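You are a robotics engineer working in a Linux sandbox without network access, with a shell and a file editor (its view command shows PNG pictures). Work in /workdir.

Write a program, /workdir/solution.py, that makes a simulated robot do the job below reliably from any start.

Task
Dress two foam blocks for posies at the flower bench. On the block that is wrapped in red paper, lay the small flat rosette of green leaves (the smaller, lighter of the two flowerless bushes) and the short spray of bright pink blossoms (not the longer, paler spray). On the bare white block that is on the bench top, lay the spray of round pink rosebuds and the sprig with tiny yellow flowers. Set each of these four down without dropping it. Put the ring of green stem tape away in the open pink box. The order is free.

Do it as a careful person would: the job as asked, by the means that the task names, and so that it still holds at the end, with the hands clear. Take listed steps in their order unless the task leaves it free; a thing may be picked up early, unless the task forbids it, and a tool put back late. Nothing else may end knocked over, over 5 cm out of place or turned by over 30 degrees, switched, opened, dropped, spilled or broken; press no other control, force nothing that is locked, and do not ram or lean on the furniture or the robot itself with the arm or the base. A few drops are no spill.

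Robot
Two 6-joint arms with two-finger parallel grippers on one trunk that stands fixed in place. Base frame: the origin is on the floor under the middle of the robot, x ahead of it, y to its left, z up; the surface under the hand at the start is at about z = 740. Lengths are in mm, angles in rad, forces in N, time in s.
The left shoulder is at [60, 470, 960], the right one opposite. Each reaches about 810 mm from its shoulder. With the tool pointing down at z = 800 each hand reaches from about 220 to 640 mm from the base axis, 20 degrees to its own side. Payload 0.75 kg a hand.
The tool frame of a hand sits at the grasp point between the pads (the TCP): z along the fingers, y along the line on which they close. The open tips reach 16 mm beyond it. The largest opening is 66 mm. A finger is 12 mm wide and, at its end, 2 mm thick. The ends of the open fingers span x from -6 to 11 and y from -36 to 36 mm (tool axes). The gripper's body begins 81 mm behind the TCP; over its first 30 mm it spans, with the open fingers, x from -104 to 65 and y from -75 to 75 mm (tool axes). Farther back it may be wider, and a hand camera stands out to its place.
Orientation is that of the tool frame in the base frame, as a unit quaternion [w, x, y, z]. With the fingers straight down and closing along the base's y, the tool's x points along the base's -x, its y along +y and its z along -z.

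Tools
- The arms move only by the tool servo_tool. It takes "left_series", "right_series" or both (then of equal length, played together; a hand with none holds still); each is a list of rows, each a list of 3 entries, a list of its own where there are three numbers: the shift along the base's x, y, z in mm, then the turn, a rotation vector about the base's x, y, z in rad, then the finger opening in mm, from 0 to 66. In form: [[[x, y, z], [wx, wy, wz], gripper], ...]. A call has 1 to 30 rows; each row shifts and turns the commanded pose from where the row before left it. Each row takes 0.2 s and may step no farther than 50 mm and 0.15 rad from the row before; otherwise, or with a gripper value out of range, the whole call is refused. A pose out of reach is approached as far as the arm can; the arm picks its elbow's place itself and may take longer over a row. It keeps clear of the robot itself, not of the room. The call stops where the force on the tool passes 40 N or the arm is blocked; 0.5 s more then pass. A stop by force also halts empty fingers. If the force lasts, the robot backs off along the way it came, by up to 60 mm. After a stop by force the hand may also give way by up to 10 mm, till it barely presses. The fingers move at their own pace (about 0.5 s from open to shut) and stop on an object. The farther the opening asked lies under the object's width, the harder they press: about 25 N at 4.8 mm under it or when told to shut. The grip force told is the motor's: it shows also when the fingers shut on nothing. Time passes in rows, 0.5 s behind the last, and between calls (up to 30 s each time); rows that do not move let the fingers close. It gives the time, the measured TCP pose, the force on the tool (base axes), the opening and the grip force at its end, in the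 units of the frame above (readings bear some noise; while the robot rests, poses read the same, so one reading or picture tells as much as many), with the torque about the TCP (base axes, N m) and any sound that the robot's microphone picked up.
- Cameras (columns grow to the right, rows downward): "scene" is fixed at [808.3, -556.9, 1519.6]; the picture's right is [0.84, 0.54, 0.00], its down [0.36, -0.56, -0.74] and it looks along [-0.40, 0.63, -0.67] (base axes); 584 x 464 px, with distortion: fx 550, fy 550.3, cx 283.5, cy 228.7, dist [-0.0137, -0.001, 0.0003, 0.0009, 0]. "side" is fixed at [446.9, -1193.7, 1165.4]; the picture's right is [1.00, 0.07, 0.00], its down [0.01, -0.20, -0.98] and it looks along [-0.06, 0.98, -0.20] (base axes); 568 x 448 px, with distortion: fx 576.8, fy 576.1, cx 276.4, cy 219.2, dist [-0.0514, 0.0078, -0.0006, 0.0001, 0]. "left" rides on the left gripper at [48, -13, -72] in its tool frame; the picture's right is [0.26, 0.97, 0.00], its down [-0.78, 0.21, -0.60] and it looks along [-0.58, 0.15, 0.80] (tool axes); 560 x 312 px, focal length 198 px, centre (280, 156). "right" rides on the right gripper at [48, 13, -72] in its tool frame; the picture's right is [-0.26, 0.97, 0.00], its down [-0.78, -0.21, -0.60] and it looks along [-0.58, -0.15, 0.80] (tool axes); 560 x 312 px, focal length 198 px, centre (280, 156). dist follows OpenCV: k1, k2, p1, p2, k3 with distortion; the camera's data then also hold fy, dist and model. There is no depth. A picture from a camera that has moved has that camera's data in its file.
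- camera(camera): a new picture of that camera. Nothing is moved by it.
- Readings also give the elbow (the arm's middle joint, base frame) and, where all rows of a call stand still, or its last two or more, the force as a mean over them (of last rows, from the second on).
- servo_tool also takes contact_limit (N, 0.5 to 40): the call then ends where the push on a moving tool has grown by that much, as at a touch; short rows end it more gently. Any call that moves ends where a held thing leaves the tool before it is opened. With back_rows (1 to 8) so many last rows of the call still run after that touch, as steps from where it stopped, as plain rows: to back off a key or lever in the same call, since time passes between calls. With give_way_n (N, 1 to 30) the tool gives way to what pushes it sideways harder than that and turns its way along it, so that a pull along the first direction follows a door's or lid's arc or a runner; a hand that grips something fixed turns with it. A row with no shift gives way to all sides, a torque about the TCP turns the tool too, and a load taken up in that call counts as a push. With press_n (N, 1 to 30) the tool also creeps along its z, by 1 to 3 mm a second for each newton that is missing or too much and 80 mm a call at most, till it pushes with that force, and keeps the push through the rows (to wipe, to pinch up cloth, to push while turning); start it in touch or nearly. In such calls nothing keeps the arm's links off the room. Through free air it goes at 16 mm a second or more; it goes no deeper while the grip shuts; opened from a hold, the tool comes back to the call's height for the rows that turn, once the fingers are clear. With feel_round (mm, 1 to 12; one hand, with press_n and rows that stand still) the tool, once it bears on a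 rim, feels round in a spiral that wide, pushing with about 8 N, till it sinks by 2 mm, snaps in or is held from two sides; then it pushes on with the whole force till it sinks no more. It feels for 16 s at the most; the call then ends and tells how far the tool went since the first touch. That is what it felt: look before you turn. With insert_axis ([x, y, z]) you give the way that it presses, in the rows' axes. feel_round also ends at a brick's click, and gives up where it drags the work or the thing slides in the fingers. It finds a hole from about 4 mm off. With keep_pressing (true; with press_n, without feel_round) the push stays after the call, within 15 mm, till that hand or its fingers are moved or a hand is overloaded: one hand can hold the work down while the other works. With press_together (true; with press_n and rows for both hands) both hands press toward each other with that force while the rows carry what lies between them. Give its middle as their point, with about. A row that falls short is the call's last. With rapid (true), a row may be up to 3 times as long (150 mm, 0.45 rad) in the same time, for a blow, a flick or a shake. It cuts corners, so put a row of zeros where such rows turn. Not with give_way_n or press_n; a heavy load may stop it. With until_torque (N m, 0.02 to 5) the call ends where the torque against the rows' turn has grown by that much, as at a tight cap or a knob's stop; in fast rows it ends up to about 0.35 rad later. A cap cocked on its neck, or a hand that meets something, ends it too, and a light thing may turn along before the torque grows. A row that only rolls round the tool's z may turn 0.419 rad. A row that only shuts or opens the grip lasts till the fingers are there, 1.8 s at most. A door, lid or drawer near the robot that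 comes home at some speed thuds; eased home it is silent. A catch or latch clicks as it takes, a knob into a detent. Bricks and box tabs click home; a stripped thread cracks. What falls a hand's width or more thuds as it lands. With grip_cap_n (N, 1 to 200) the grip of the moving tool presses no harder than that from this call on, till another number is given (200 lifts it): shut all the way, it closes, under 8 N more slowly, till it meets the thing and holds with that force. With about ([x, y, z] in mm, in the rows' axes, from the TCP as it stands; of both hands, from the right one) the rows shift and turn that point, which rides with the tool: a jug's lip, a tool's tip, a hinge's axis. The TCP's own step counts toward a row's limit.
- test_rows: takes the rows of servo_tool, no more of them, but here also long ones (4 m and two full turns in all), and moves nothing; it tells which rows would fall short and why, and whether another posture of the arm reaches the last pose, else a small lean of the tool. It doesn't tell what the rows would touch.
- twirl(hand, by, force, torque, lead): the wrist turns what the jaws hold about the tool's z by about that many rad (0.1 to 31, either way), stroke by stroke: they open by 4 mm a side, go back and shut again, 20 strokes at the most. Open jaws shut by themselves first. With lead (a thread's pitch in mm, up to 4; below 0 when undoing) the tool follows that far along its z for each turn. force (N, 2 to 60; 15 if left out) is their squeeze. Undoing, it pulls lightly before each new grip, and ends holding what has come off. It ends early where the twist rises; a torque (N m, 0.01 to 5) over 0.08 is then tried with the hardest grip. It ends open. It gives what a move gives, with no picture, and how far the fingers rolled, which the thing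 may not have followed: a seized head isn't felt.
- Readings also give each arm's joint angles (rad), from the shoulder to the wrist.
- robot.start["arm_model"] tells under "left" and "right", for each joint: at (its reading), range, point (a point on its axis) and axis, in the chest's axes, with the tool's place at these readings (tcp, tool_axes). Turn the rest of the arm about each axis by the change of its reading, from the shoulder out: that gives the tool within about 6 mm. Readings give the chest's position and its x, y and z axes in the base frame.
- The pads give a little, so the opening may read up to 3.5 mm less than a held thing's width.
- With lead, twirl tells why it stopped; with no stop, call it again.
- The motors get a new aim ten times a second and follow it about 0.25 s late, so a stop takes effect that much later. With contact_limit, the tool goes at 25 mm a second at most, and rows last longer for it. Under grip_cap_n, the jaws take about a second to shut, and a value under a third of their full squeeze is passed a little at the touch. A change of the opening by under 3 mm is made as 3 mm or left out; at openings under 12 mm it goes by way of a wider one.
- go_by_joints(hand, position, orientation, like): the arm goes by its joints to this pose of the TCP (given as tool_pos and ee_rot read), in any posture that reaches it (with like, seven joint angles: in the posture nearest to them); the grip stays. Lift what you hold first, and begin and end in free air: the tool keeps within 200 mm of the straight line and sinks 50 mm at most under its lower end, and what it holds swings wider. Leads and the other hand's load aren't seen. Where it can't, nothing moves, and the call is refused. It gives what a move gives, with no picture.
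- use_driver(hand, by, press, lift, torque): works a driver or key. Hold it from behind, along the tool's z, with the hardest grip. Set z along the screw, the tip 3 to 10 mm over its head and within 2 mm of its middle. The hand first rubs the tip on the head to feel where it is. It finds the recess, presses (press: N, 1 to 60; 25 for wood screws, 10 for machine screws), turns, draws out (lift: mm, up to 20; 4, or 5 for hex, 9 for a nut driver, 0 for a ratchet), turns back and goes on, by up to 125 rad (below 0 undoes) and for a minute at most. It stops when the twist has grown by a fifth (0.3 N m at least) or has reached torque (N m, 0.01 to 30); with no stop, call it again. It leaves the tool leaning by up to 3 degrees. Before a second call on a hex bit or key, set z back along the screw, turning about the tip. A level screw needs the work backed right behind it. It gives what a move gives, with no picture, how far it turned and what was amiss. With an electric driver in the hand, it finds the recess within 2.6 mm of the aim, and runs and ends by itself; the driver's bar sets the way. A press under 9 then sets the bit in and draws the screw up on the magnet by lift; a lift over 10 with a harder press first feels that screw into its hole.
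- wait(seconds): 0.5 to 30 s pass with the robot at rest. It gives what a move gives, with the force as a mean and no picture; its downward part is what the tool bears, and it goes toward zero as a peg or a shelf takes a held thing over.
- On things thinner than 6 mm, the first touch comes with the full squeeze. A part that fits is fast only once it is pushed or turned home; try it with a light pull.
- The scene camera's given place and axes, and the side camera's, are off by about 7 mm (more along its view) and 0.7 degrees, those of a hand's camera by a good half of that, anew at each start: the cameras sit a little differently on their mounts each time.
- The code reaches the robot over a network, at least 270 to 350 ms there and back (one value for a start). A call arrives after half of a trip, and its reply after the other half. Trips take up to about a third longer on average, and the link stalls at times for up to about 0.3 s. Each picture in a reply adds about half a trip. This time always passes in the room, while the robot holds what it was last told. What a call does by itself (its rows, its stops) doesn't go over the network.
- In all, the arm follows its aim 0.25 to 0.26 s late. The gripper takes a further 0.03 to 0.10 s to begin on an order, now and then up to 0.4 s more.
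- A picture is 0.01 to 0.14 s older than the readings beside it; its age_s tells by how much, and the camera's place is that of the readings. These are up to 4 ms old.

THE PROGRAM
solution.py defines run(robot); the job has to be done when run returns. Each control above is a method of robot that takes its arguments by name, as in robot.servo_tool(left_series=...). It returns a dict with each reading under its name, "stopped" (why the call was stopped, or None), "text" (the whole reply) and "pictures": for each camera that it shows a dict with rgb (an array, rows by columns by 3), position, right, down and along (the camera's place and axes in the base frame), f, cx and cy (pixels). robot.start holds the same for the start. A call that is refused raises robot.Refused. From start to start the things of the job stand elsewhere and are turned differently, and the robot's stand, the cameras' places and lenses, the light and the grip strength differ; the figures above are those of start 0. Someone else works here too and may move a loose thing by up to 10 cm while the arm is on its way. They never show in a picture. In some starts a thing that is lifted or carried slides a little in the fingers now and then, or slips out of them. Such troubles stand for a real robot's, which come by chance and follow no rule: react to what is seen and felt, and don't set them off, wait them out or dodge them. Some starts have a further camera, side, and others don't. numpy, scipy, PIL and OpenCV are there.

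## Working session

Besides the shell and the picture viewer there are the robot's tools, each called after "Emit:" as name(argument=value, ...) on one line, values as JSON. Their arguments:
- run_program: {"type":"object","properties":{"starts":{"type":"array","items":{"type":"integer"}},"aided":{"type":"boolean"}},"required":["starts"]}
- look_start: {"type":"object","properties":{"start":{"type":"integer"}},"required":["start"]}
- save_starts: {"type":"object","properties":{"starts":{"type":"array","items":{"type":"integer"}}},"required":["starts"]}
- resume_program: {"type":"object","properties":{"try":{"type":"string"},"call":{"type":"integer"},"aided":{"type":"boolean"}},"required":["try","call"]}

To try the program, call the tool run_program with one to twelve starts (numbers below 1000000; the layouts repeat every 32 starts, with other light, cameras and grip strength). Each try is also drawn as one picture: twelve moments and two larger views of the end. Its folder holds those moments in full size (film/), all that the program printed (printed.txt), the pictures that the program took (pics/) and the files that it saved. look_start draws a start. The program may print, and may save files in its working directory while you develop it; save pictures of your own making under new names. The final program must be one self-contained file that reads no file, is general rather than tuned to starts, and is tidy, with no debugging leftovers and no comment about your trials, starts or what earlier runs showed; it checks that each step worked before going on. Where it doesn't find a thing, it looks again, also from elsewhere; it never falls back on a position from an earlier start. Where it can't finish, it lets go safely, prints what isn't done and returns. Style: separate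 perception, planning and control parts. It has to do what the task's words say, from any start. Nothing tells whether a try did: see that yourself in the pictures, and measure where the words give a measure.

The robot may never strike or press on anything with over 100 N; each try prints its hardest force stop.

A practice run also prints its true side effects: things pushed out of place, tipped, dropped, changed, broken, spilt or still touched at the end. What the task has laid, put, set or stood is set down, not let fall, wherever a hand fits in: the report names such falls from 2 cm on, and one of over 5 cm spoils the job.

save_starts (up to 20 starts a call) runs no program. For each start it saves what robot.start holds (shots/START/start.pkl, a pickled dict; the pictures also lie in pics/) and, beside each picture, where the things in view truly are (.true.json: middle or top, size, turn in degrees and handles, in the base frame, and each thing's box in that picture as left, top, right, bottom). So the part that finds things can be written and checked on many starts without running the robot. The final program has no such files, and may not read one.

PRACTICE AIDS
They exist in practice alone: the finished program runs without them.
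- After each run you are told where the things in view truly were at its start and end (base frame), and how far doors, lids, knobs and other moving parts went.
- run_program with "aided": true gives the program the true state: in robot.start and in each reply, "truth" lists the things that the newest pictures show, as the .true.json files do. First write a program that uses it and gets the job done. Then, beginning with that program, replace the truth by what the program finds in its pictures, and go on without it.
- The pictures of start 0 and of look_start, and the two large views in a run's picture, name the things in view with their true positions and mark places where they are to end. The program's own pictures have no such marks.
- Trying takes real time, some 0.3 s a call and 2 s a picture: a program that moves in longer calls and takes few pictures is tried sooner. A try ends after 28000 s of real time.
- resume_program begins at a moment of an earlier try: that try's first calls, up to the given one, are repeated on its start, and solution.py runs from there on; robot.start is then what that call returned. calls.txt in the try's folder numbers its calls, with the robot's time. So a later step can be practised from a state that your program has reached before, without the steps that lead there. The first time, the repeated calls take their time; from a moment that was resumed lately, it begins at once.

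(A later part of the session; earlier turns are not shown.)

```bash
cd /workdir; cat parts/p3_colours.py; cut -c1-200 parts/p4a_points.py | head -30; cat parts/p4b_shapes.py
```

```text
# ======================================================================================
# Perception: colours, and fitting a known shape to what the views show
# ======================================================================================

COLOURS = {     # ranges of hue (degrees), saturation and brightness
    "leaf": ((58, 102), (0.47, 2), (0.14, 2)),
    "foliage": ((60, 108), (0.36, 2), (0.14, 2)),
    "sage": ((78, 128), (0.15, 0.46), (0.33, 0.8)),
    "tape": ((86, 122), (0.16, 0.46), (0.2, 0.8)),
    "card": ((22, 70), (0.08, 0.4), (0.3, 2)),
    "lime": ((55, 78), (0.58, 2), (0.48, 2)),
    "yellow": ((39, 56), (0.72, 2), (0.36, 2)),
    "pink": ((-42, -9), (0.22, 0.6), (0.46, 2)),
    "rose": ((-26, -8), (0.5, 2), (0.4, 2)),
    "blush": ((-8, 22), (0.17, 0.42), (0.48, 2)),
    "red": ((-16, 8), (0.36, 2), (0.36, 2)),
    "cream": ((22, 62), (0.12, 0.4), (0.42, 2)),
    "white": ((-999, 999), (-1, 0.16), (0.66, 2)),
    "pale": ((-999, 999), (-1, 0.15), (0.25, 2)),
}
SOFTNESS = (8.0, 0.12, 0.1)
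CHANCE = 0.25       # the agreement that speaks neither for nor against a pose


def colour_map(view, colour, blur):
    """Evidence of a colour ("-red": of any other) per pixel; zero where nothing is seen."""
    if "hsv" not in view.maps:
        hsv = cv2.cvtColor(cv2.GaussianBlur(view.rgb.astype(np.float32) / 255, (0, 0), 0.6),
                           cv2.COLOR_RGB2HSV)
        hsv[..., 0] = (hsv[..., 0] + 90) % 360 - 90
        view.maps["hsv"] = hsv
    if (colour, blur) not in view.maps:
        match = 1.0
        for values, (low, high), soft in zip(cv2.split(view.maps["hsv"]),
                                             COLOURS[colour.lstrip("-")], SOFTNESS):
            match = match * np.clip(np.minimum(values - low, high - values) / soft + 0.5, 0, 1)
        evidence = -match if colour.startswith("-") else match - CHANCE
        view.maps[colour, blur] = cv2.GaussianBlur(evidence * view.clear, (0, 0), blur)
    return view.maps[colour, blur]


def sample(image, pixels):
    return cv2.remap(image, pixels.astype(np.float32), None, cv2.INTER_LINEAR)


def agreement(shape, view, places, turns, blur):
    """How well the shape matches a view at each of many poses."""
    turns = (view.pose.r.T @ turns).astype(np.float32)
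    places = view.pose.local(places).astype(np.float32)
    total = 0.0
    for colour, points, weight in shape.marks:
        local = points @ turns.transpose(0, 2, 1) + places[:, None]
        pixels = local[..., :2] * (view.focal / np.maximum(local[..., 2:], 1.0)) + view.centre
        total = total + weight * sample(colour_map(view, colour, blur), pixels).sum(1)
    return total


GAMMA = [0.5, 0.5]


def apparent_size(shape, view, places, turns):
    """How large a plant looks at each of many poses; without it, fits shrink into dense foliage."""
    middles = places + turns @ shape.middle
    sights = np.einsum("ki,kij->kj", unit(middles - view.pose.p), turns)
    breadth = np.linalg.norm(sights @ shape.faces, axis=1)
    heights = np.maximum(view.pose.p[2] - np.r_[BENCH_Z + 45, middles[:, 2]], 40)
    return breadth ** GAMMA[0] * (heights[0] / heights[1:]) ** (2 * GAMMA[1])


def seen_share(shape, view, pose):
    """The share of the shape that lies in the clear part of a view."""
    clear = view.clear.astype(np.float32)
    return sum(weight * sample(clear, view.project(pose.place(points))[None]).sum()
               for colour, points, weight in shape.marks if not colour.startswith("-"))


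def likeness(shape, views, pose):
    """From 0 to 1: how much of the visible part of the shape has the right colours."""
    seen = sum(seen_share(shape, view, pose) for view in views)
    total = sum(agreement(shape, view, pose.p[None], pose.r[None], 0.7)[0] for view in views)
    return total / max(seen, 0.3) + CHANCE


def sweep(shape, views, area, level, attitudes, turn_step=15, count=6, cell=5.0):
    """The most likely poses of a shape that lies at `level` within area = (corner, corner)."""
    rim = int(shape.radius / cell) + 2
    xs, ys = (np.arange(low - rim * cell, high + rim * cell, cell) for low, high in zip(*area))
    ground = np.stack(np.meshgrid(xs, ys, [0.0], indexing="ij"), -1)[:, :, 0]
    layers = {}

    def layer(colour, storey):
        if (colour, storey) not in layers:
            spots = ground + UP * (level + 7 * storey)
            layers[colour, storey] = sum(sample(colour_map(view, colour, 1.6), view.project(spots))
                                         for view in views)
        return layers[colour, storey]

    width, depth = len(xs) - 2 * rim, len(ys) - 2 * rim
    found = []
    for attitude in attitudes:
        lift = shape.points[:, 2].min() - (shape.points @ attitude[2]).min()
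        for yaw in np.radians(np.arange(0, 360 / shape.symmetry, turn_step)):
            turn = yawed(yaw) @ attitude
            score = np.zeros((width, depth), np.float32)
            for colour, points, weight in shape.marks:
                cells = np.rint((points @ turn.T + UP * lift) / [cell, cell, 7]).astype(int)
                part = np.zeros_like(score)
                for i, j, storey in (cells + [rim, rim, 0]).tolist():
                    part += layer(colour, storey)[i:i + width, j:j + depth]
                score += weight * part
            i, j = np.unravel_index(score.argmax(), score.shape)
            found.append((score[i, j], Pose([xs[rim + i], ys[rim + j], level + lift], turn)))
    best = []
    for _, pose in sorted(found, key=lambda entry: -entry[0]):
        if len(best) < count and all(shape.distance(pose, other) > 15 for other in best):
            best.append(pose)
    return best


def refine(shape, views, pose, spread, stiffness=0.004):
    """The best pose near a given one, and its score.

    `spread` tells how far it may be off: x, y, z in mm, then turns about them in degrees.
    """
    pivot = pose.place(shape.middle)
    scale = np.r_[spread[:3], np.radians(spread[3:])]
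    random = np.random.default_rng(0)
    mean, root = np.zeros(6), np.eye(6)

    def poses_at(steps):
        turns = Rotation.from_rotvec(steps[:, 3:] * scale[3:]).as_matrix()
        return pivot + steps[:, :3] * scale[:3] + turns @ (pose.p - pivot), turns @ pose.r

    def scores_at(steps, blur):
        poses = poses_at(steps)
        total = sum(agreement(shape, view, *poses, blur)
                    * (1 if shape.spread is FLAT else apparent_size(shape, view, *poses))
                    for view in views)
        return total - stiffness * (steps ** 2).sum(1)

    for blur in [1.6] * 5 + [0.7] * 9:
        steps = mean + random.standard_normal((160, 6)) @ root.T
        elite = steps[np.argsort(-scores_at(steps, blur))[:24]] - mean
        root = np.linalg.cholesky(0.7 * elite.T @ elite / len(elite) + 0.3 * root @ root.T)
        mean = mean + elite.mean(0)
    places, turns = poses_at(mean[None])
    return Pose(places[0], turns[0]), scores_at(mean[None], 0.7)[0]


Sighting = namedtuple("Sighting", "pose score likeness seen")
FLAT, LYING, TUMBLED = (4, 4, 0.5, 0.1, 0.1, 7), (4, 4, 2, 5, 5, 7), (6, 6, 8, 14, 14, 10)
SLID = (6, 6, 0.1, 0.1, 0.1, 2)
PLAUSIBLE, CERTAIN = 0.5, 0.72


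def sighting(shape, views, pose, spread):
    pose, score = refine(shape, views, pose, spread)
    return Sighting(pose, score, likeness(shape, views, pose),
                    sum(seen_share(shape, view, pose) for view in views))


def around(point, reach):
    return point[:2] - reach, point[:2] + reach


def other_sides(shape):
    """The attitudes in which a thing might lie after a tumble: those with its weight low."""
    steps = np.arange(100) + 0.5
    ups = [heading(2.4 * k) * np.sqrt(1 - z * z) + UP * z for k, z in zip(steps, 1 - steps / 50)]
    ups.sort(key=lambda up: ((shape.middle - shape.points) @ up).max())
    return [rotation(unit(np.cross(up, UP)) * np.arccos(up[2])) for up in ups[:45]]


def find(shape, views, area, guess=None):
    """The best fit of a thing that lies as guessed, or else in its usual way within the area."""
    fits = [sighting(shape, views, pose, shape.spread)
            for pose in sweep(shape, views, area, BENCH_Z, [np.eye(3)], count=4)]
    best = max(fits, key=lambda fit: fit.score)
    if guess is not None:
        expected = sighting(shape, views, guess, shape.spread)
        if shape.holds and guess.p[2] > BENCH_Z + 15:
            expected = sighting(shape, views, expected.pose, TUMBLED)
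        if expected.score > best.score - 0.04 * len(views):
            return expected
    return best


def find_tumbled(shape, views, area):
    """The best fit of a thing that may lie on any side, and on other things."""
    fits = [sighting(shape, views, pose, TUMBLED) for lift in (0, 22, 44)
            for pose in sweep(shape, views, area, BENCH_Z + lift, other_sides(shape), 20)]
    return sighting(shape, views, max(fits, key=lambda fit: fit.score).pose, LYING)


def has_moved(shape, view, pose):
    """Whether a view shows that a thing is no longer at a pose."""
    if seen_share(shape, view, pose) < 0.15:
        return False
    fit = sighting(shape, [view], pose, SLID)
    return fit.likeness < PLAUSIBLE or shape.distance(pose, fit.pose) > 8


# ======================================================================================
# The things: what they look like and where they can be held
# ======================================================================================

# Points (x,y,z in mm) spread over each plant as it lies on a flat top, by colour.
ROSETTE_POINTS = {
    "foliage": """
        -47,8,36 -46,2,35 -45,-24,26 -43,-34,7 -43,-20,24 -43,8,36 -43,13,35 -43,15,4 -42,23,5
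        -41,2,33 -41,9,5 -40,-25,23 -39,-18,21 -39,-3,33 -39,18,4 -37,12,33 -36,1,37 -35,-6,32
        -35,7,40 -34,-24,19 -33,-18,21 -31,-3,30 -31,5,37 -29,-9,29 -27,2,31 -26,-23,29 -24,-1,32
        -24,24,38 -23,-27,35 -23,-11,27 -23,-5,27 -21,-30,39 -21,-17,28 -21,16,36 -20,-25,28
        -19,-7,24 -19,0,27 -18,24,36 -17,-30,38 -17,13,32 -16,-27,33 -16,-22,26 -16,-14,26
        -16,19,32 -14,-2,23 -13,8,29 -12,-24,27 -11,-17,23 -10,-7,38 -10,22,32 -9,0,28 -9,15,28
        -8,-15,21 -7,-11,36 -7,10,25 -7,54,26 -5,-39,8 -5,32,33 -5,59,27 -4,3,36 -4,48,25 -4,64,27
        -3,-5,34 -3,26,30 -3,42,23 -2,-27,23 -2,39,37 0,-23,18 0,-13,31 0,17,36 0,22,42 0,54,27
        1,-45,6 1,-33,17 1,4,41 1,27,46 1,49,28 1,60,27 2,-7,38 3,-40,9 3,-19,35 3,14,31 4,-1,38
        4,44,24 4,53,25 5,-48,6 5,-11,38 5,25,43 6,-17,38 6,-6,44 6,8,25 6,20,37 6,39,24 6,49,25
        8,-14,41 9,-43,6 9,-12,46 9,46,27 9,56,27 11,-8,50 11,13,29 12,-1,21 12,8,27 12,18,34
        12,34,22 13,41,24 13,60,27 14,47,26 14,54,28 15,-43,8 15,31,21 17,7,34 17,37,24 18,-48,8
        19,-55,8 19,-21,42 19,-8,24 19,-2,25 19,22,30 20,41,24 22,-1,28 22,9,39 22,26,31 23,33,32
        24,-49,8 24,-14,22 24,-5,29 24,40,34 24,50,38 25,2,33 25,45,34 25,56,41 26,61,44 27,-40,6
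        27,28,28 28,3,38 28,10,44 28,51,39 29,-15,28 29,-8,32 29,42,34 29,56,43 30,36,32 31,30,28
        31,47,35 32,22,22 33,-14,31 34,-30,11 36,-11,36 37,-41,4 38,-30,5 38,2,39 39,-35,10
        39,-1,36 39,50,29 39,56,29 40,-46,4 40,-4,33 40,21,11 41,-1,5 41,0,42 43,22,9 45,-38,6
        46,-48,4 47,12,4 48,28,5 49,-43,5""",
    "plain": """
        -55,32,4 -54,9,39 -53,13,38 -53,23,4 -51,-32,7 -51,6,37 -50,29,4 -49,13,37 -49,18,4
        -48,-26,7 -48,24,6 -46,13,5 -45,27,4 -8,-8,4 -8,8,4 0,0,2 0,0,4 1,-53,6 3,8,6 7,15,9
        8,-8,4 8,8,4 10,22,11 13,30,13 17,38,16 20,45,18 25,-58,9 38,32,25 38,40,27 48,-1,4""",
}
# Where the fingers close, the direction (degrees) in which they close and how far that may be
# off, how wide they open, how far the tips pass the spot, and what speaks against the hold.
Hold = namedtuple("Hold", "spot across leeway opening depth drawback")


class Shape:
    """A rigid thing, as points in its own frame; z is up when it lies in its usual way."""

    def __init__(self, name, groups, weights, holds=(), symmetry=1, size=None):
        self.name, self.holds, self.symmetry, self.size = name, holds, symmetry, size
        self.points = np.vstack([p for colour, p in groups.items() if not colour.startswith("-")])
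        self.marks = [(colour, np.float32(groups[colour]), weight / len(groups[colour]))
                      for colour, weight in weights.items()]
        self.spread = LYING if symmetry == 1 and not size else FLAT
        self.middle = self.points.mean(0)
        extents, axes = np.linalg.eigh(np.cov(self.points.T))
        self.faces = axes * np.sqrt(extents[0] / extents)
        self.radius = max(np.linalg.norm(p, axis=1).max() for p in groups.values())

    def distance(self, pose, other):
        """How far the shape's points move, on average, from one pose to another."""
        twins = [Pose(other.p, other.r @ yawed(2 * np.pi * k / self.symmetry))
                 for k in range(self.symmetry)]
        return min(np.linalg.norm(pose.place(self.points) - twin.place(self.points), axis=1).mean()
                   for twin in twins)


def parsed(table):
    return {colour: np.array([point.split(",") for point in text.split()], float)
            for colour, text in table.items()}


def circle(radius, z, count=36):
    return np.array([heading(a) * radius + UP * z for a in np.arange(count) * 2 * np.pi / count])


def rectangle(half_x, half_y, z, count=8):
    corners = np.array([[half_x, half_y, z], [-half_x, half_y, z],
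                        [-half_x, -half_y, z], [half_x, -half_y, z]], float)
    return np.vstack([np.linspace(a, b, count, endpoint=False)
                      for a, b in zip(corners, np.roll(corners, -1, 0))])


ROSETTE = Shape("leaf rosette", parsed(ROSETTE_POINTS), {"foliage": 1.0}, [
    Hold((15, 47, 27), 0, 15, 66, 15, 0.0),
    Hold((0, -8, 42), 20, 15, 36, 14, 1.0)])
ROSEBUDS = Shape("rosebud spray", parsed(ROSEBUDS_POINTS),
                 {"leaf": 0.4, "lime": 0.15, "rose": 0.3, "blush": 0.15}, [
    Hold((-48, -51, 20), 160, 15, 66, 16, 0.0),
    Hold((4, 24, 12), 139, 15, 50, 10, 0.5)])
MIMOSA = Shape("yellow sprig", parsed(MIMOSA_POINTS),
               {"lime": 0.5, "yellow": 0.45, "blush": 0.05}, [
    Hold((7, 57, 27), 12, 20, 42, 13, 0.0)])
BLOSSOMS = Shape("blossom spray", parsed(BLOSSOMS_POINTS),
                 {"pink": 0.45, "leaf": 0.28, "sage": 0.17, "cream": 0.1}, [
    Hold((-47, 8, 50), 84, 12, 42, 13, 0.0)])
RING = Shape("tape ring", {
    "tape": circle(43.5, 12), "card": circle(38.5, 12), "plain": circle(43.5, 0, 18),
    "-tape": np.vstack([circle(28, 12, 18), circle(56, 12, 18)]),
}, {"tape": 0.7, "card": 0.3, "-tape": 0.4}, [
    Hold(tuple(heading(np.radians(angle)) * 41.5 + UP * 7), angle, 5, 28, 4, 0.0)
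    for angle in range(0, 360, 24)], symmetry=36)
RED_BLOCK = Shape("red block", {
    "red": np.vstack([rectangle(60, 61, 41), rectangle(35, 35, 41, 3),
                      rectangle(60, 61, 8, 4)]) + [0, 8, 0],
    "white": np.linspace([-55, -69, 40], [55, -69, 40], 10),
    "-red": np.linspace([-55, -61, 41], [55, -61, 41], 10),
}, {"red": 0.8, "white": 0.2, "-red": 0.2}, size=(128, 143, 41))
WHITE_BLOCK = Shape("white block", {
    "white": np.vstack([rectangle(56, 62, 46), rectangle(35, 35, 46, 3)]),
    "-white": rectangle(64, 70, 46),
}, {"white": 1.0, "-white": 0.3}, symmetry=2, size=(119, 131, 46))
BOX = Shape("pink box", {
    "pale": np.vstack([rectangle(59, 59, 97), rectangle(35, 35, 97, 3)]),
    "pink": rectangle(65, 65, 97), "-pale": rectangle(70, 70, 97),
}, {"pale": 0.8, "pink": 0.2, "-pale": 0.5}, symmetry=4, size=(131, 131, 97))
```

```bash
cd /workdir; cat parts/p5_plan.py parts/p6_arm.py
```

```text
# ======================================================================================
# Planning: free space, viewpoints, grasps and the layout on a block
# ======================================================================================

class Heights:
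    """How high the robot's stand and the given things reach over each spot of the bench."""

    CELL, CORNER = 3.0, np.array([-100.0, -800.0])

    def __init__(self, poses):
        self.map = np.full((400, 560), BENCH_Z, np.float32)
        self.map[:self._cells([STAND_FRONT, 0.0])[0]] = STAND_TOP
        for shape, pose in poses.items():
            layer = np.zeros_like(self.map)
            if shape.size:
                x, y, z = shape.size
                corners = self._cells(pose.place(rectangle(x / 2 + 4, y / 2 + 4, z, 1)))
                cv2.fillConvexPoly(layer, corners[:, ::-1].copy(), float(pose.p[2] + z))
                if shape is BOX:
                    corners = self._cells(pose.place(rectangle(x / 2 - 4, y / 2 - 4, z, 1)))
                    cv2.fillConvexPoly(layer, corners[:, ::-1].copy(), BOX_FLOOR)
            else:
                points = pose.place(shape.points)
                np.maximum.at(layer, tuple(self._cells(points).T), points[:, 2] + 2)
                layer = cv2.dilate(layer, cv2.getStructuringElement(cv2.MORPH_ELLIPSE, (5, 5)))
            self.map = np.maximum(self.map, layer)

    def _cells(self, points):
        cells = np.rint((np.asarray(points)[..., :2] - self.CORNER) / self.CELL)
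        return np.clip(cells, 0, np.array(self.map.shape) - 1).astype(np.int32)

    def at(self, points):
        cells = self._cells(points)
        return self.map[cells[..., 0], cells[..., 1]]

    def clearance(self, points):
        return (points[..., 2] - self.at(points)).min(-1)


def finger_size(back):
    """Half a finger's width, and its thickness, so far behind its tip."""
    return 5.5 + 0.27 * back, np.minimum(2 + 0.4 * back, 24)


def finger_points(opening):
    return np.array([[a * finger_size(back)[0], b * (opening / 2 + c * finger_size(back)[1]),
                      TIP - back] for back in (0, 8, 16, 26, 38, 52, 66)
                     for a in (-1, 0, 1) for b in (-1, 1) for c in (0, 1)])


def tool_orientations():
    """Downward orientations of the tool, and how far (degrees) each leans."""
    leans = [(x, y) for x in range(-42, 43, 6) for y in range(-42, 43, 6) if np.hypot(x, y) < 44]
    axes = [tool_axes(yaw, np.radians(np.hypot(x, y)), np.arctan2(y, x))
            for x, y in leans for yaw in np.radians(np.arange(0, 360, 8))]
    axes = np.array(axes)
    return axes, np.degrees(np.arccos(np.clip(-axes[:, 2, 2], -1, 1)))


ORIENTATIONS, LEANS = tool_orientations()
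Grasp = namedtuple("Grasp", "cost hold tool")


def strain(arm, *tools):
    """The cost of working near the arm's limits; infinite where it can't get there."""
    slack = min(arm.slack(tool) for tool in tools)
    return np.inf if slack < 0.04 else 2 * max(0.0, 1 - slack / 0.25) ** 2


def backed(tool, distance):
    return tool.shifted(-distance * tool.r[:, 2])


def viewpoint(arm, point, yaw, distance):
    """A pose of the tool, about `yaw`, whose camera has the point clear of the fingers."""
    camera, bearing = arm.calibration.camera_in_tool(), arm.kinematics.bearing(point)
    for off in np.radians([0, -25, 25, -50, 50, -90, 90, 180]):
        for lean in np.radians(np.arange(0, 60, 5)):
            axes = tool_axes(yaw + off, lean, bearing)
            ray = axes @ camera.r @ unit([0, -0.36, 1])
            tool = Pose(point - ray * distance - axes @ camera.p, axes)
            tool.p[2] = max(tool.p[2], LOOK_HEIGHT)
            if arm.slack(tool) > 0.1 and tool.p[0] > STAND_FRONT + 40:
                return tool
    return None


def rate_hold(hold, points, pose, heights):
    """Costs and tool poses of all the ways in which the hand can take one hold."""
    across = pose.r @ heading(np.radians(hold.across))
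    off = np.degrees(np.arccos(np.clip(np.abs(ORIENTATIONS[:, :, 1] @ across), 0, 1)))
    chosen = off <= hold.leeway
    axes, off, leans = ORIENTATIONS[chosen], off[chosen], LEANS[chosen]
    places = pose.place(hold.spot) + axes[:, :, 2] * (hold.depth - TIP)
    fingers = places[:, None] + finger_points(hold.opening) @ axes.transpose(0, 2, 1)
    short = np.maximum(3 - heights.clearance(fingers), 0)
    places = places - axes[:, :, 2] * (short / -axes[:, 2, 2])[:, None]
    body = heights.clearance(places[:, None] + BODY_POINTS @ axes.transpose(0, 2, 1))
    x, y, z = np.moveaxis((points - places[:, None]) @ axes, -1, 0)
    half_width, thickness = finger_size(TIP - z)
    beside = np.minimum(TIP - z, half_width - np.abs(x))
    outward = np.abs(y) - hold.opening / 2
    struck = np.clip(np.minimum(beside, np.minimum(outward, thickness - outward)) + 4, 0, 6).sum(1)
    snagged = ((beside > 0) & (outward < 0) & (TIP - z > hold.depth + 18)).sum(1)
    slant = np.degrees(np.arcsin(axes[:, 2, 1]))
    costs = (hold.drawback + (off / hold.leeway) ** 2 + (slant / 12) ** 2 + (leans / 30) ** 2
             + struck / 8 + snagged / 6 + (short / 6) ** 2)
    costs[(body < 12) | (short > hold.depth + 2)] = np.inf
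    return costs, places, axes


def plan_grasps(arm, shape, pose, heights, holds, count=24):
    """Clearly different ways to take a thing, the best first."""
    options = []
    for hold in holds:
        costs, places, axes = rate_hold(hold, pose.place(shape.points), pose, heights)
        for k in np.argsort(costs)[:600]:
            tool = Pose(places[k], axes[k])
            cost = costs[k] + strain(arm, tool)
            if cost < np.inf:
                options.append(Grasp(cost, hold, tool))
    best = []
    for grasp in sorted(options, key=lambda option: option.cost):
        if len(best) == count:
            break
        if (all(other.hold != grasp.hold or not other.tool.is_near(grasp.tool, np.inf, 0.245)
                for other in best)
                and strain(arm, backed(grasp.tool, HOVER), grasp.tool.shifted(UP * 90)) < np.inf):
            best.append(grasp)
    return best


Placing = namedtuple("Placing", "cost tool")


def grid(steps, pitch):
    ticks = np.arange(-steps, steps + 1) * pitch
    return np.stack(np.meshgrid(ticks, ticks, [0.0], indexing="ij"), -1).reshape(-1, 3)


def placing_cost(arm, tool, hover):
    """The strain of setting a thing down at a pose, coming from `hover` above it."""
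    if strain(arm, tool) == np.inf:
        return np.inf
    return strain(arm, tool, backed(tool, 50), tool.shifted(UP * hover))


class BoxLayout:
    """The ring goes into the box with its held side raised, so that the fingers clear the wall."""

    TILT, OFFSET, HOVER = np.radians(14), 7.0, 122.0

    def __init__(self, box_pose, heights):
        self.frame = Pose([*box_pose.p[:2], BOX_FLOOR], yawed(box_pose.yaw))
        self.heights = heights

    def best(self, arm, held, opening, limit=np.inf):
        """The best pose of the tool to set down the ring that it has at `held` in its frame."""
        best = Placing(limit, None)
        grip = held.inverse().p
        turn = rotation([0, -self.TILT, 0]) @ yawed(-np.arctan2(grip[1], grip[0]))
        points = RING.points @ turn.T
        ring = Pose([-self.OFFSET, 0, 0] - points.mean(0) * [1, 1, 0] - UP * points[:, 2].min(), turn)
        hand = np.vstack([finger_points(opening), BODY_POINTS])
        for way in np.radians(np.arange(0, 360, 45)):
            tool = self.frame @ Pose(np.zeros(3), yawed(way)) @ ring @ held.inverse()
            short = max(0.0, -self.heights.clearance(tool.place(hand)))
            tool = tool.shifted(UP * short)
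            cost = (short / 6) ** 2 + placing_cost(arm, tool, self.HOVER)
            if cost < best.cost:
                best = Placing(cost, tool)
        return best


class BlockLayout:
    """The poses in which a plant can be laid on a block, with their costs."""

    TURNS, HOVER = np.radians(np.arange(0, 360, 12)), 70.0

    def __init__(self, shape, attitude, base, base_pose, heights, follower=None):
        self.shape, self.heights = shape, heights
        self.spots = grid(9, 5.0)
        self.turns = [yawed(turn) @ attitude for turn in self.TURNS]
        self.lift = shape.points[:, 2].min() - (shape.points @ attitude[2]).min()
        self.frame = Pose([*base_pose.p[:2], BENCH_Z + base.size[2]], yawed(base_pose.yaw))
        costs = np.array([self._risk(shape, turn, base) for turn in self.turns])
        if follower:
            costs += self._crowding(follower, base)
        for k, turn in enumerate(self.turns):
            points = self.frame.place(self._points(shape, turn) + self.spots[:, None])
            costs[k] += self._pile_cost(-heights.clearance(points))
        self.costs = costs

    @staticmethod
    def _pile_cost(rise):
        return (np.maximum(rise, 0) / 11) ** 2

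    @staticmethod
    def _points(shape, turn):
        points = shape.points @ turn.T
        return points + UP * (shape.points[:, 2].min() - points[:, 2].min())

    def _risk(self, shape, turn, block):
        """Grows as a plant comes near the block's edge, or near tipping over it."""
        half = np.array(block.size[:2]) / 2
        points = self._points(shape, turn)
        middle, feet = points.mean(0), points[points[:, 2] < 24]
        ways = np.array([heading(way) for way in self.TURNS[::2]])
        levers = (feet - middle) @ ways.T - 1.2 * feet[:, 2:]
        borne = (np.abs(feet[:, :2] + self.spots[:, None, :2]) < half - 5).all(-1)
        steadiness = np.where(borne[..., None], levers, -60).max(1).min(1)
        insets = [(half - np.abs(self.spots[:, :2] + centre[:2])).min(1)
                  for centre in (middle, np.zeros(3))]
        return np.exp(-steadiness / 9) + sum(np.exp((28 - inset) / 8) for inset in insets)

    def _crowding(self, follower, block):
        """The least cost of the plant that comes next, for each pose of this one."""
        hold = follower.holds[0]
        hand = Pose(hold.spot + UP * (TIP - hold.depth), tool_axes(np.radians(hold.across + 90)))
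        outline = np.vstack([follower.points, hand.place(finger_points(hold.opening))])
        origin = np.array([500.0, 0.0, BENCH_Z])
        first = Heights({self.shape: Pose(origin + UP * self.lift, self.turns[0])})
        shifts = grid(44, Heights.CELL)[:, None] + origin
        piles = np.array([self._pile_cost(-first.clearance(outline @ yawed(turn).T + shifts))
                          for turn in self.TURNS])
        risks = [self._risk(follower, yawed(turn), block) for turn in self.TURNS]
        costs = np.full((len(self.TURNS), len(self.spots)), np.inf)
        for k, turn in enumerate(self.TURNS):
            apart = (self.spots - self.spots[:, None]) @ yawed(turn) / Heights.CELL
            cells = (np.rint(apart[..., :2]).astype(int) + 44) @ [89, 1]
            for other, risk in enumerate(risks):
                costs[k] = np.minimum(costs[k], (piles[other - k][cells] + risk).min(1))
        return costs

    def best(self, arm, held, opening, limit=np.inf):
        """The best pose of the tool to set down a thing that it has at `held` in its frame."""
        best = Placing(limit, None)
        hand = np.vstack([finger_points(opening), BODY_POINTS + [0, 0, 6]])
        for index in np.argsort(self.costs, None)[:2500]:
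            k, spot = np.unravel_index(index, self.costs.shape)
            if self.costs[k, spot] >= best.cost:
                break
            pose = self.frame @ Pose(self.spots[spot] + UP * self.lift, self.turns[k])
            tool = pose @ held.inverse()
            rise = max(0.0, -self.heights.clearance(pose.place(self.shape.points)))
            more = max(0.0, -self.heights.clearance(tool.place(hand)) - rise)
            tool = tool.shifted(UP * (rise + more))
            cost = self.costs[k, spot] + (more / 6) ** 2
            if cost < best.cost:
                cost += placing_cost(arm, tool, self.HOVER)
            if cost < best.cost:
                best = Placing(cost, tool)
        return best


def lies_on(shape, pose, base, base_pose):
    """Whether a thing lies well on a block, or in the box."""
    half = np.array(base.size[:2]) / 2
    centres = base_pose.local(pose.place([shape.middle, UP * shape.middle[2]]))
    inset = (half - np.abs(centres[:, :2])).min()
    if base is BOX:
        return inset > 25 and centres[0, 2] < 45
    lowest = base_pose.local(pose.place(shape.points))[:, 2].min() - base.size[2]
    return inset > 12 and -30 < lowest < 30


def resting_attitude(pose):
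    """A thing is laid in its usual way, unless it lies on another side."""
    return np.eye(3) if pose.r[2, 2] > 0.7 else pose.r


def choose_grasp(arm, grasps, pose, layout):
    """The grasp that is best for both taking the thing and setting it down."""
    best, least = None, np.inf
    for grasp in grasps:
        held = grasp.tool.inverse() @ pose
        placing = layout.best(arm, held, grasp.hold.opening, least - grasp.cost)
        if placing.tool is not None:
            best, least = grasp, grasp.cost + placing.cost
    return best


# ======================================================================================
# Control: moving one arm
# ======================================================================================

class Arm:
    """Moves one arm to true poses, making up for its zero errors, sag and friction."""

    def __init__(self, robot, hand):
        self.robot, self.hand = robot, hand
        self.kinematics = Kinematics(robot.start, hand)
        self.calibration = Calibration(self.kinematics, robot.start, hand)
        self.reply = robot.start
        self.aim = self.kinematics.home
        self.opening = WIDE_OPEN

    def reading(self, name):
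        return np.array(self.reply[f"{self.hand}_{name}"], float)

    @property
    def joints(self):
        return self.reading("joint angles")[Kinematics.JOINTS]

    @property
    def gap(self):
        return float(self.reading("finger_gap"))

    @property
    def tool(self):
        return self.calibration.tool(self.joints)

    @property
    def holding(self):
        return self.opening == 0 and self.gap > 0.7

    def slack(self, tool):
        return self.kinematics.slack(self.calibration.joints_for(tool))

    @property
    def pressing(self):
        return self.reading("wrist_force")[2] > 14

    def follow(self, path, rest=1, **options):
        """Sends the aim along poses (as the motors read them); False if it didn't get through."""
        rows = []
        for pose in path:
            shift, turn = pose.p - self.aim.p, turn_between(self.aim.r, pose.r)
            count = int(max(np.linalg.norm(shift) / 49, np.linalg.norm(turn) / 0.145)) + 1
            rows += [[(shift / count).tolist(), (turn / count).tolist(), self.opening]] * count
            self.aim = pose
        rows += [[[0, 0, 0], [0, 0, 0], self.opening]] * rest
        for first in range(0, len(rows), 30):
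            series = {f"{self.hand}_series": rows[first:first + 30]}
            self.reply = self.robot.servo_tool(**series, **options)
            cut_short = self.reply["stopped"] or "out of reach" in self.reply["text"]
            if cut_short:
                break
        measured = self.kinematics.forward(self.joints)
        if cut_short or not measured.is_near(self.aim, 50, 0.2):
            self.aim = measured
            return False
        return True

    def shift(self, shift, turn=(0.0, 0.0, 0.0), step=25.0, **options):
        shift, turn = np.asarray(shift, float), np.asarray(turn, float)
        count = int(max(np.linalg.norm(shift) / step, np.linalg.norm(turn) / 0.1)) + 1
        parts = np.arange(1, count + 1) / count
        return self.follow([Pose(self.aim.p + shift * part, rotation(turn * part) @ self.aim.r)
                            for part in parts], **options)

    def toward(self, target, **options):
        """Moves straight by what is missing between the true pose and the target."""
        tool = self.tool
        return self.shift(target.p - tool.p, turn_between(tool.r, target.r), **options)

    def approach(self, stages, within=2.0):
        """Passes poses and closes in on the last, unless something is in the way.

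        Tells how far off the tool stays.
        """
        for target in stages + stages[-1:] * 2:
            if not self.toward(target, step=9) or self.pressing:
                break
            if self.tool.is_near(stages[-1], within, 0.05):
                break
        return np.linalg.norm(stages[-1].p - self.tool.p)

    def _route(self, target, heights, load, step):
        """Aims that lead up, then by the joints over all things, then down to the target."""
        kinematics, here = self.kinematics, self.joints
        parts = np.linspace(0, 1, 201)[:, None]
        joints = here + (self.calibration.joints_for(target) - here) * parts
        outline = np.vstack([BODY_POINTS, finger_points(self.opening)[:36], load])
        clear = heights.clearance(np.array([self.calibration.tool(q).place(outline)
                                            for q in joints]))
        lifts = uniform_filter1d(maximum_filter1d(np.maximum(HEADROOM - clear, 0), 71), 31)
        aimed = kinematics.inverse(self.aim)
        if aimed is not None:
            joints += wrapped(aimed - here) * (1 - parts)
        legs = [[(joints[0], lift) for lift in np.arange(0, lifts[0], 4.0)],
                list(zip(joints, lifts)),
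                [(joints[-1], lift) for lift in np.arange(0, lifts[-1], 4.0)[::-1]]]
        for raised in (lambda q, lift: kinematics.forward(q).shifted(UP * lift), kinematics.raised):
            path = []
            for leg in filter(None, legs):
                poses = [raised(*point) for point in leg]
                path.append(poses[0])
                for pose in poses:
                    if pose is poses[-1] or not pose.is_near(path[-1], step, step / 310):
                        path.append(pose)
            if min(kinematics.slack(kinematics.inverse(pose)) for pose in path[1:]) > 0.03:
                break
        return path[1:]

    def swing(self, target, heights, load):
        """Travels to a pose with the hand and its load (points in the tool's frame) kept clear."""
        if self.slack(target) < 0:
            return False
        for step in (35.0, 22.0, 14.0, 14.0):
            if self.follow(self._route(target, heights, load, step)):
                return True
            if len(load) and not self.holding:
                break
        return False

    def grip(self, opening, **options):
        self.opening = opening
        return self.follow([], rest=2, **options)

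    def squeeze(self, force):
        self.grip(0, grip_cap_n=force)
        self.follow([], rest=3)

    def look(self):
        picture = self.robot.camera(camera=self.hand)["pictures"][self.hand]
        view = View(picture, self.joints, self.gap)
        self.calibration.locate(view)
        return view
```

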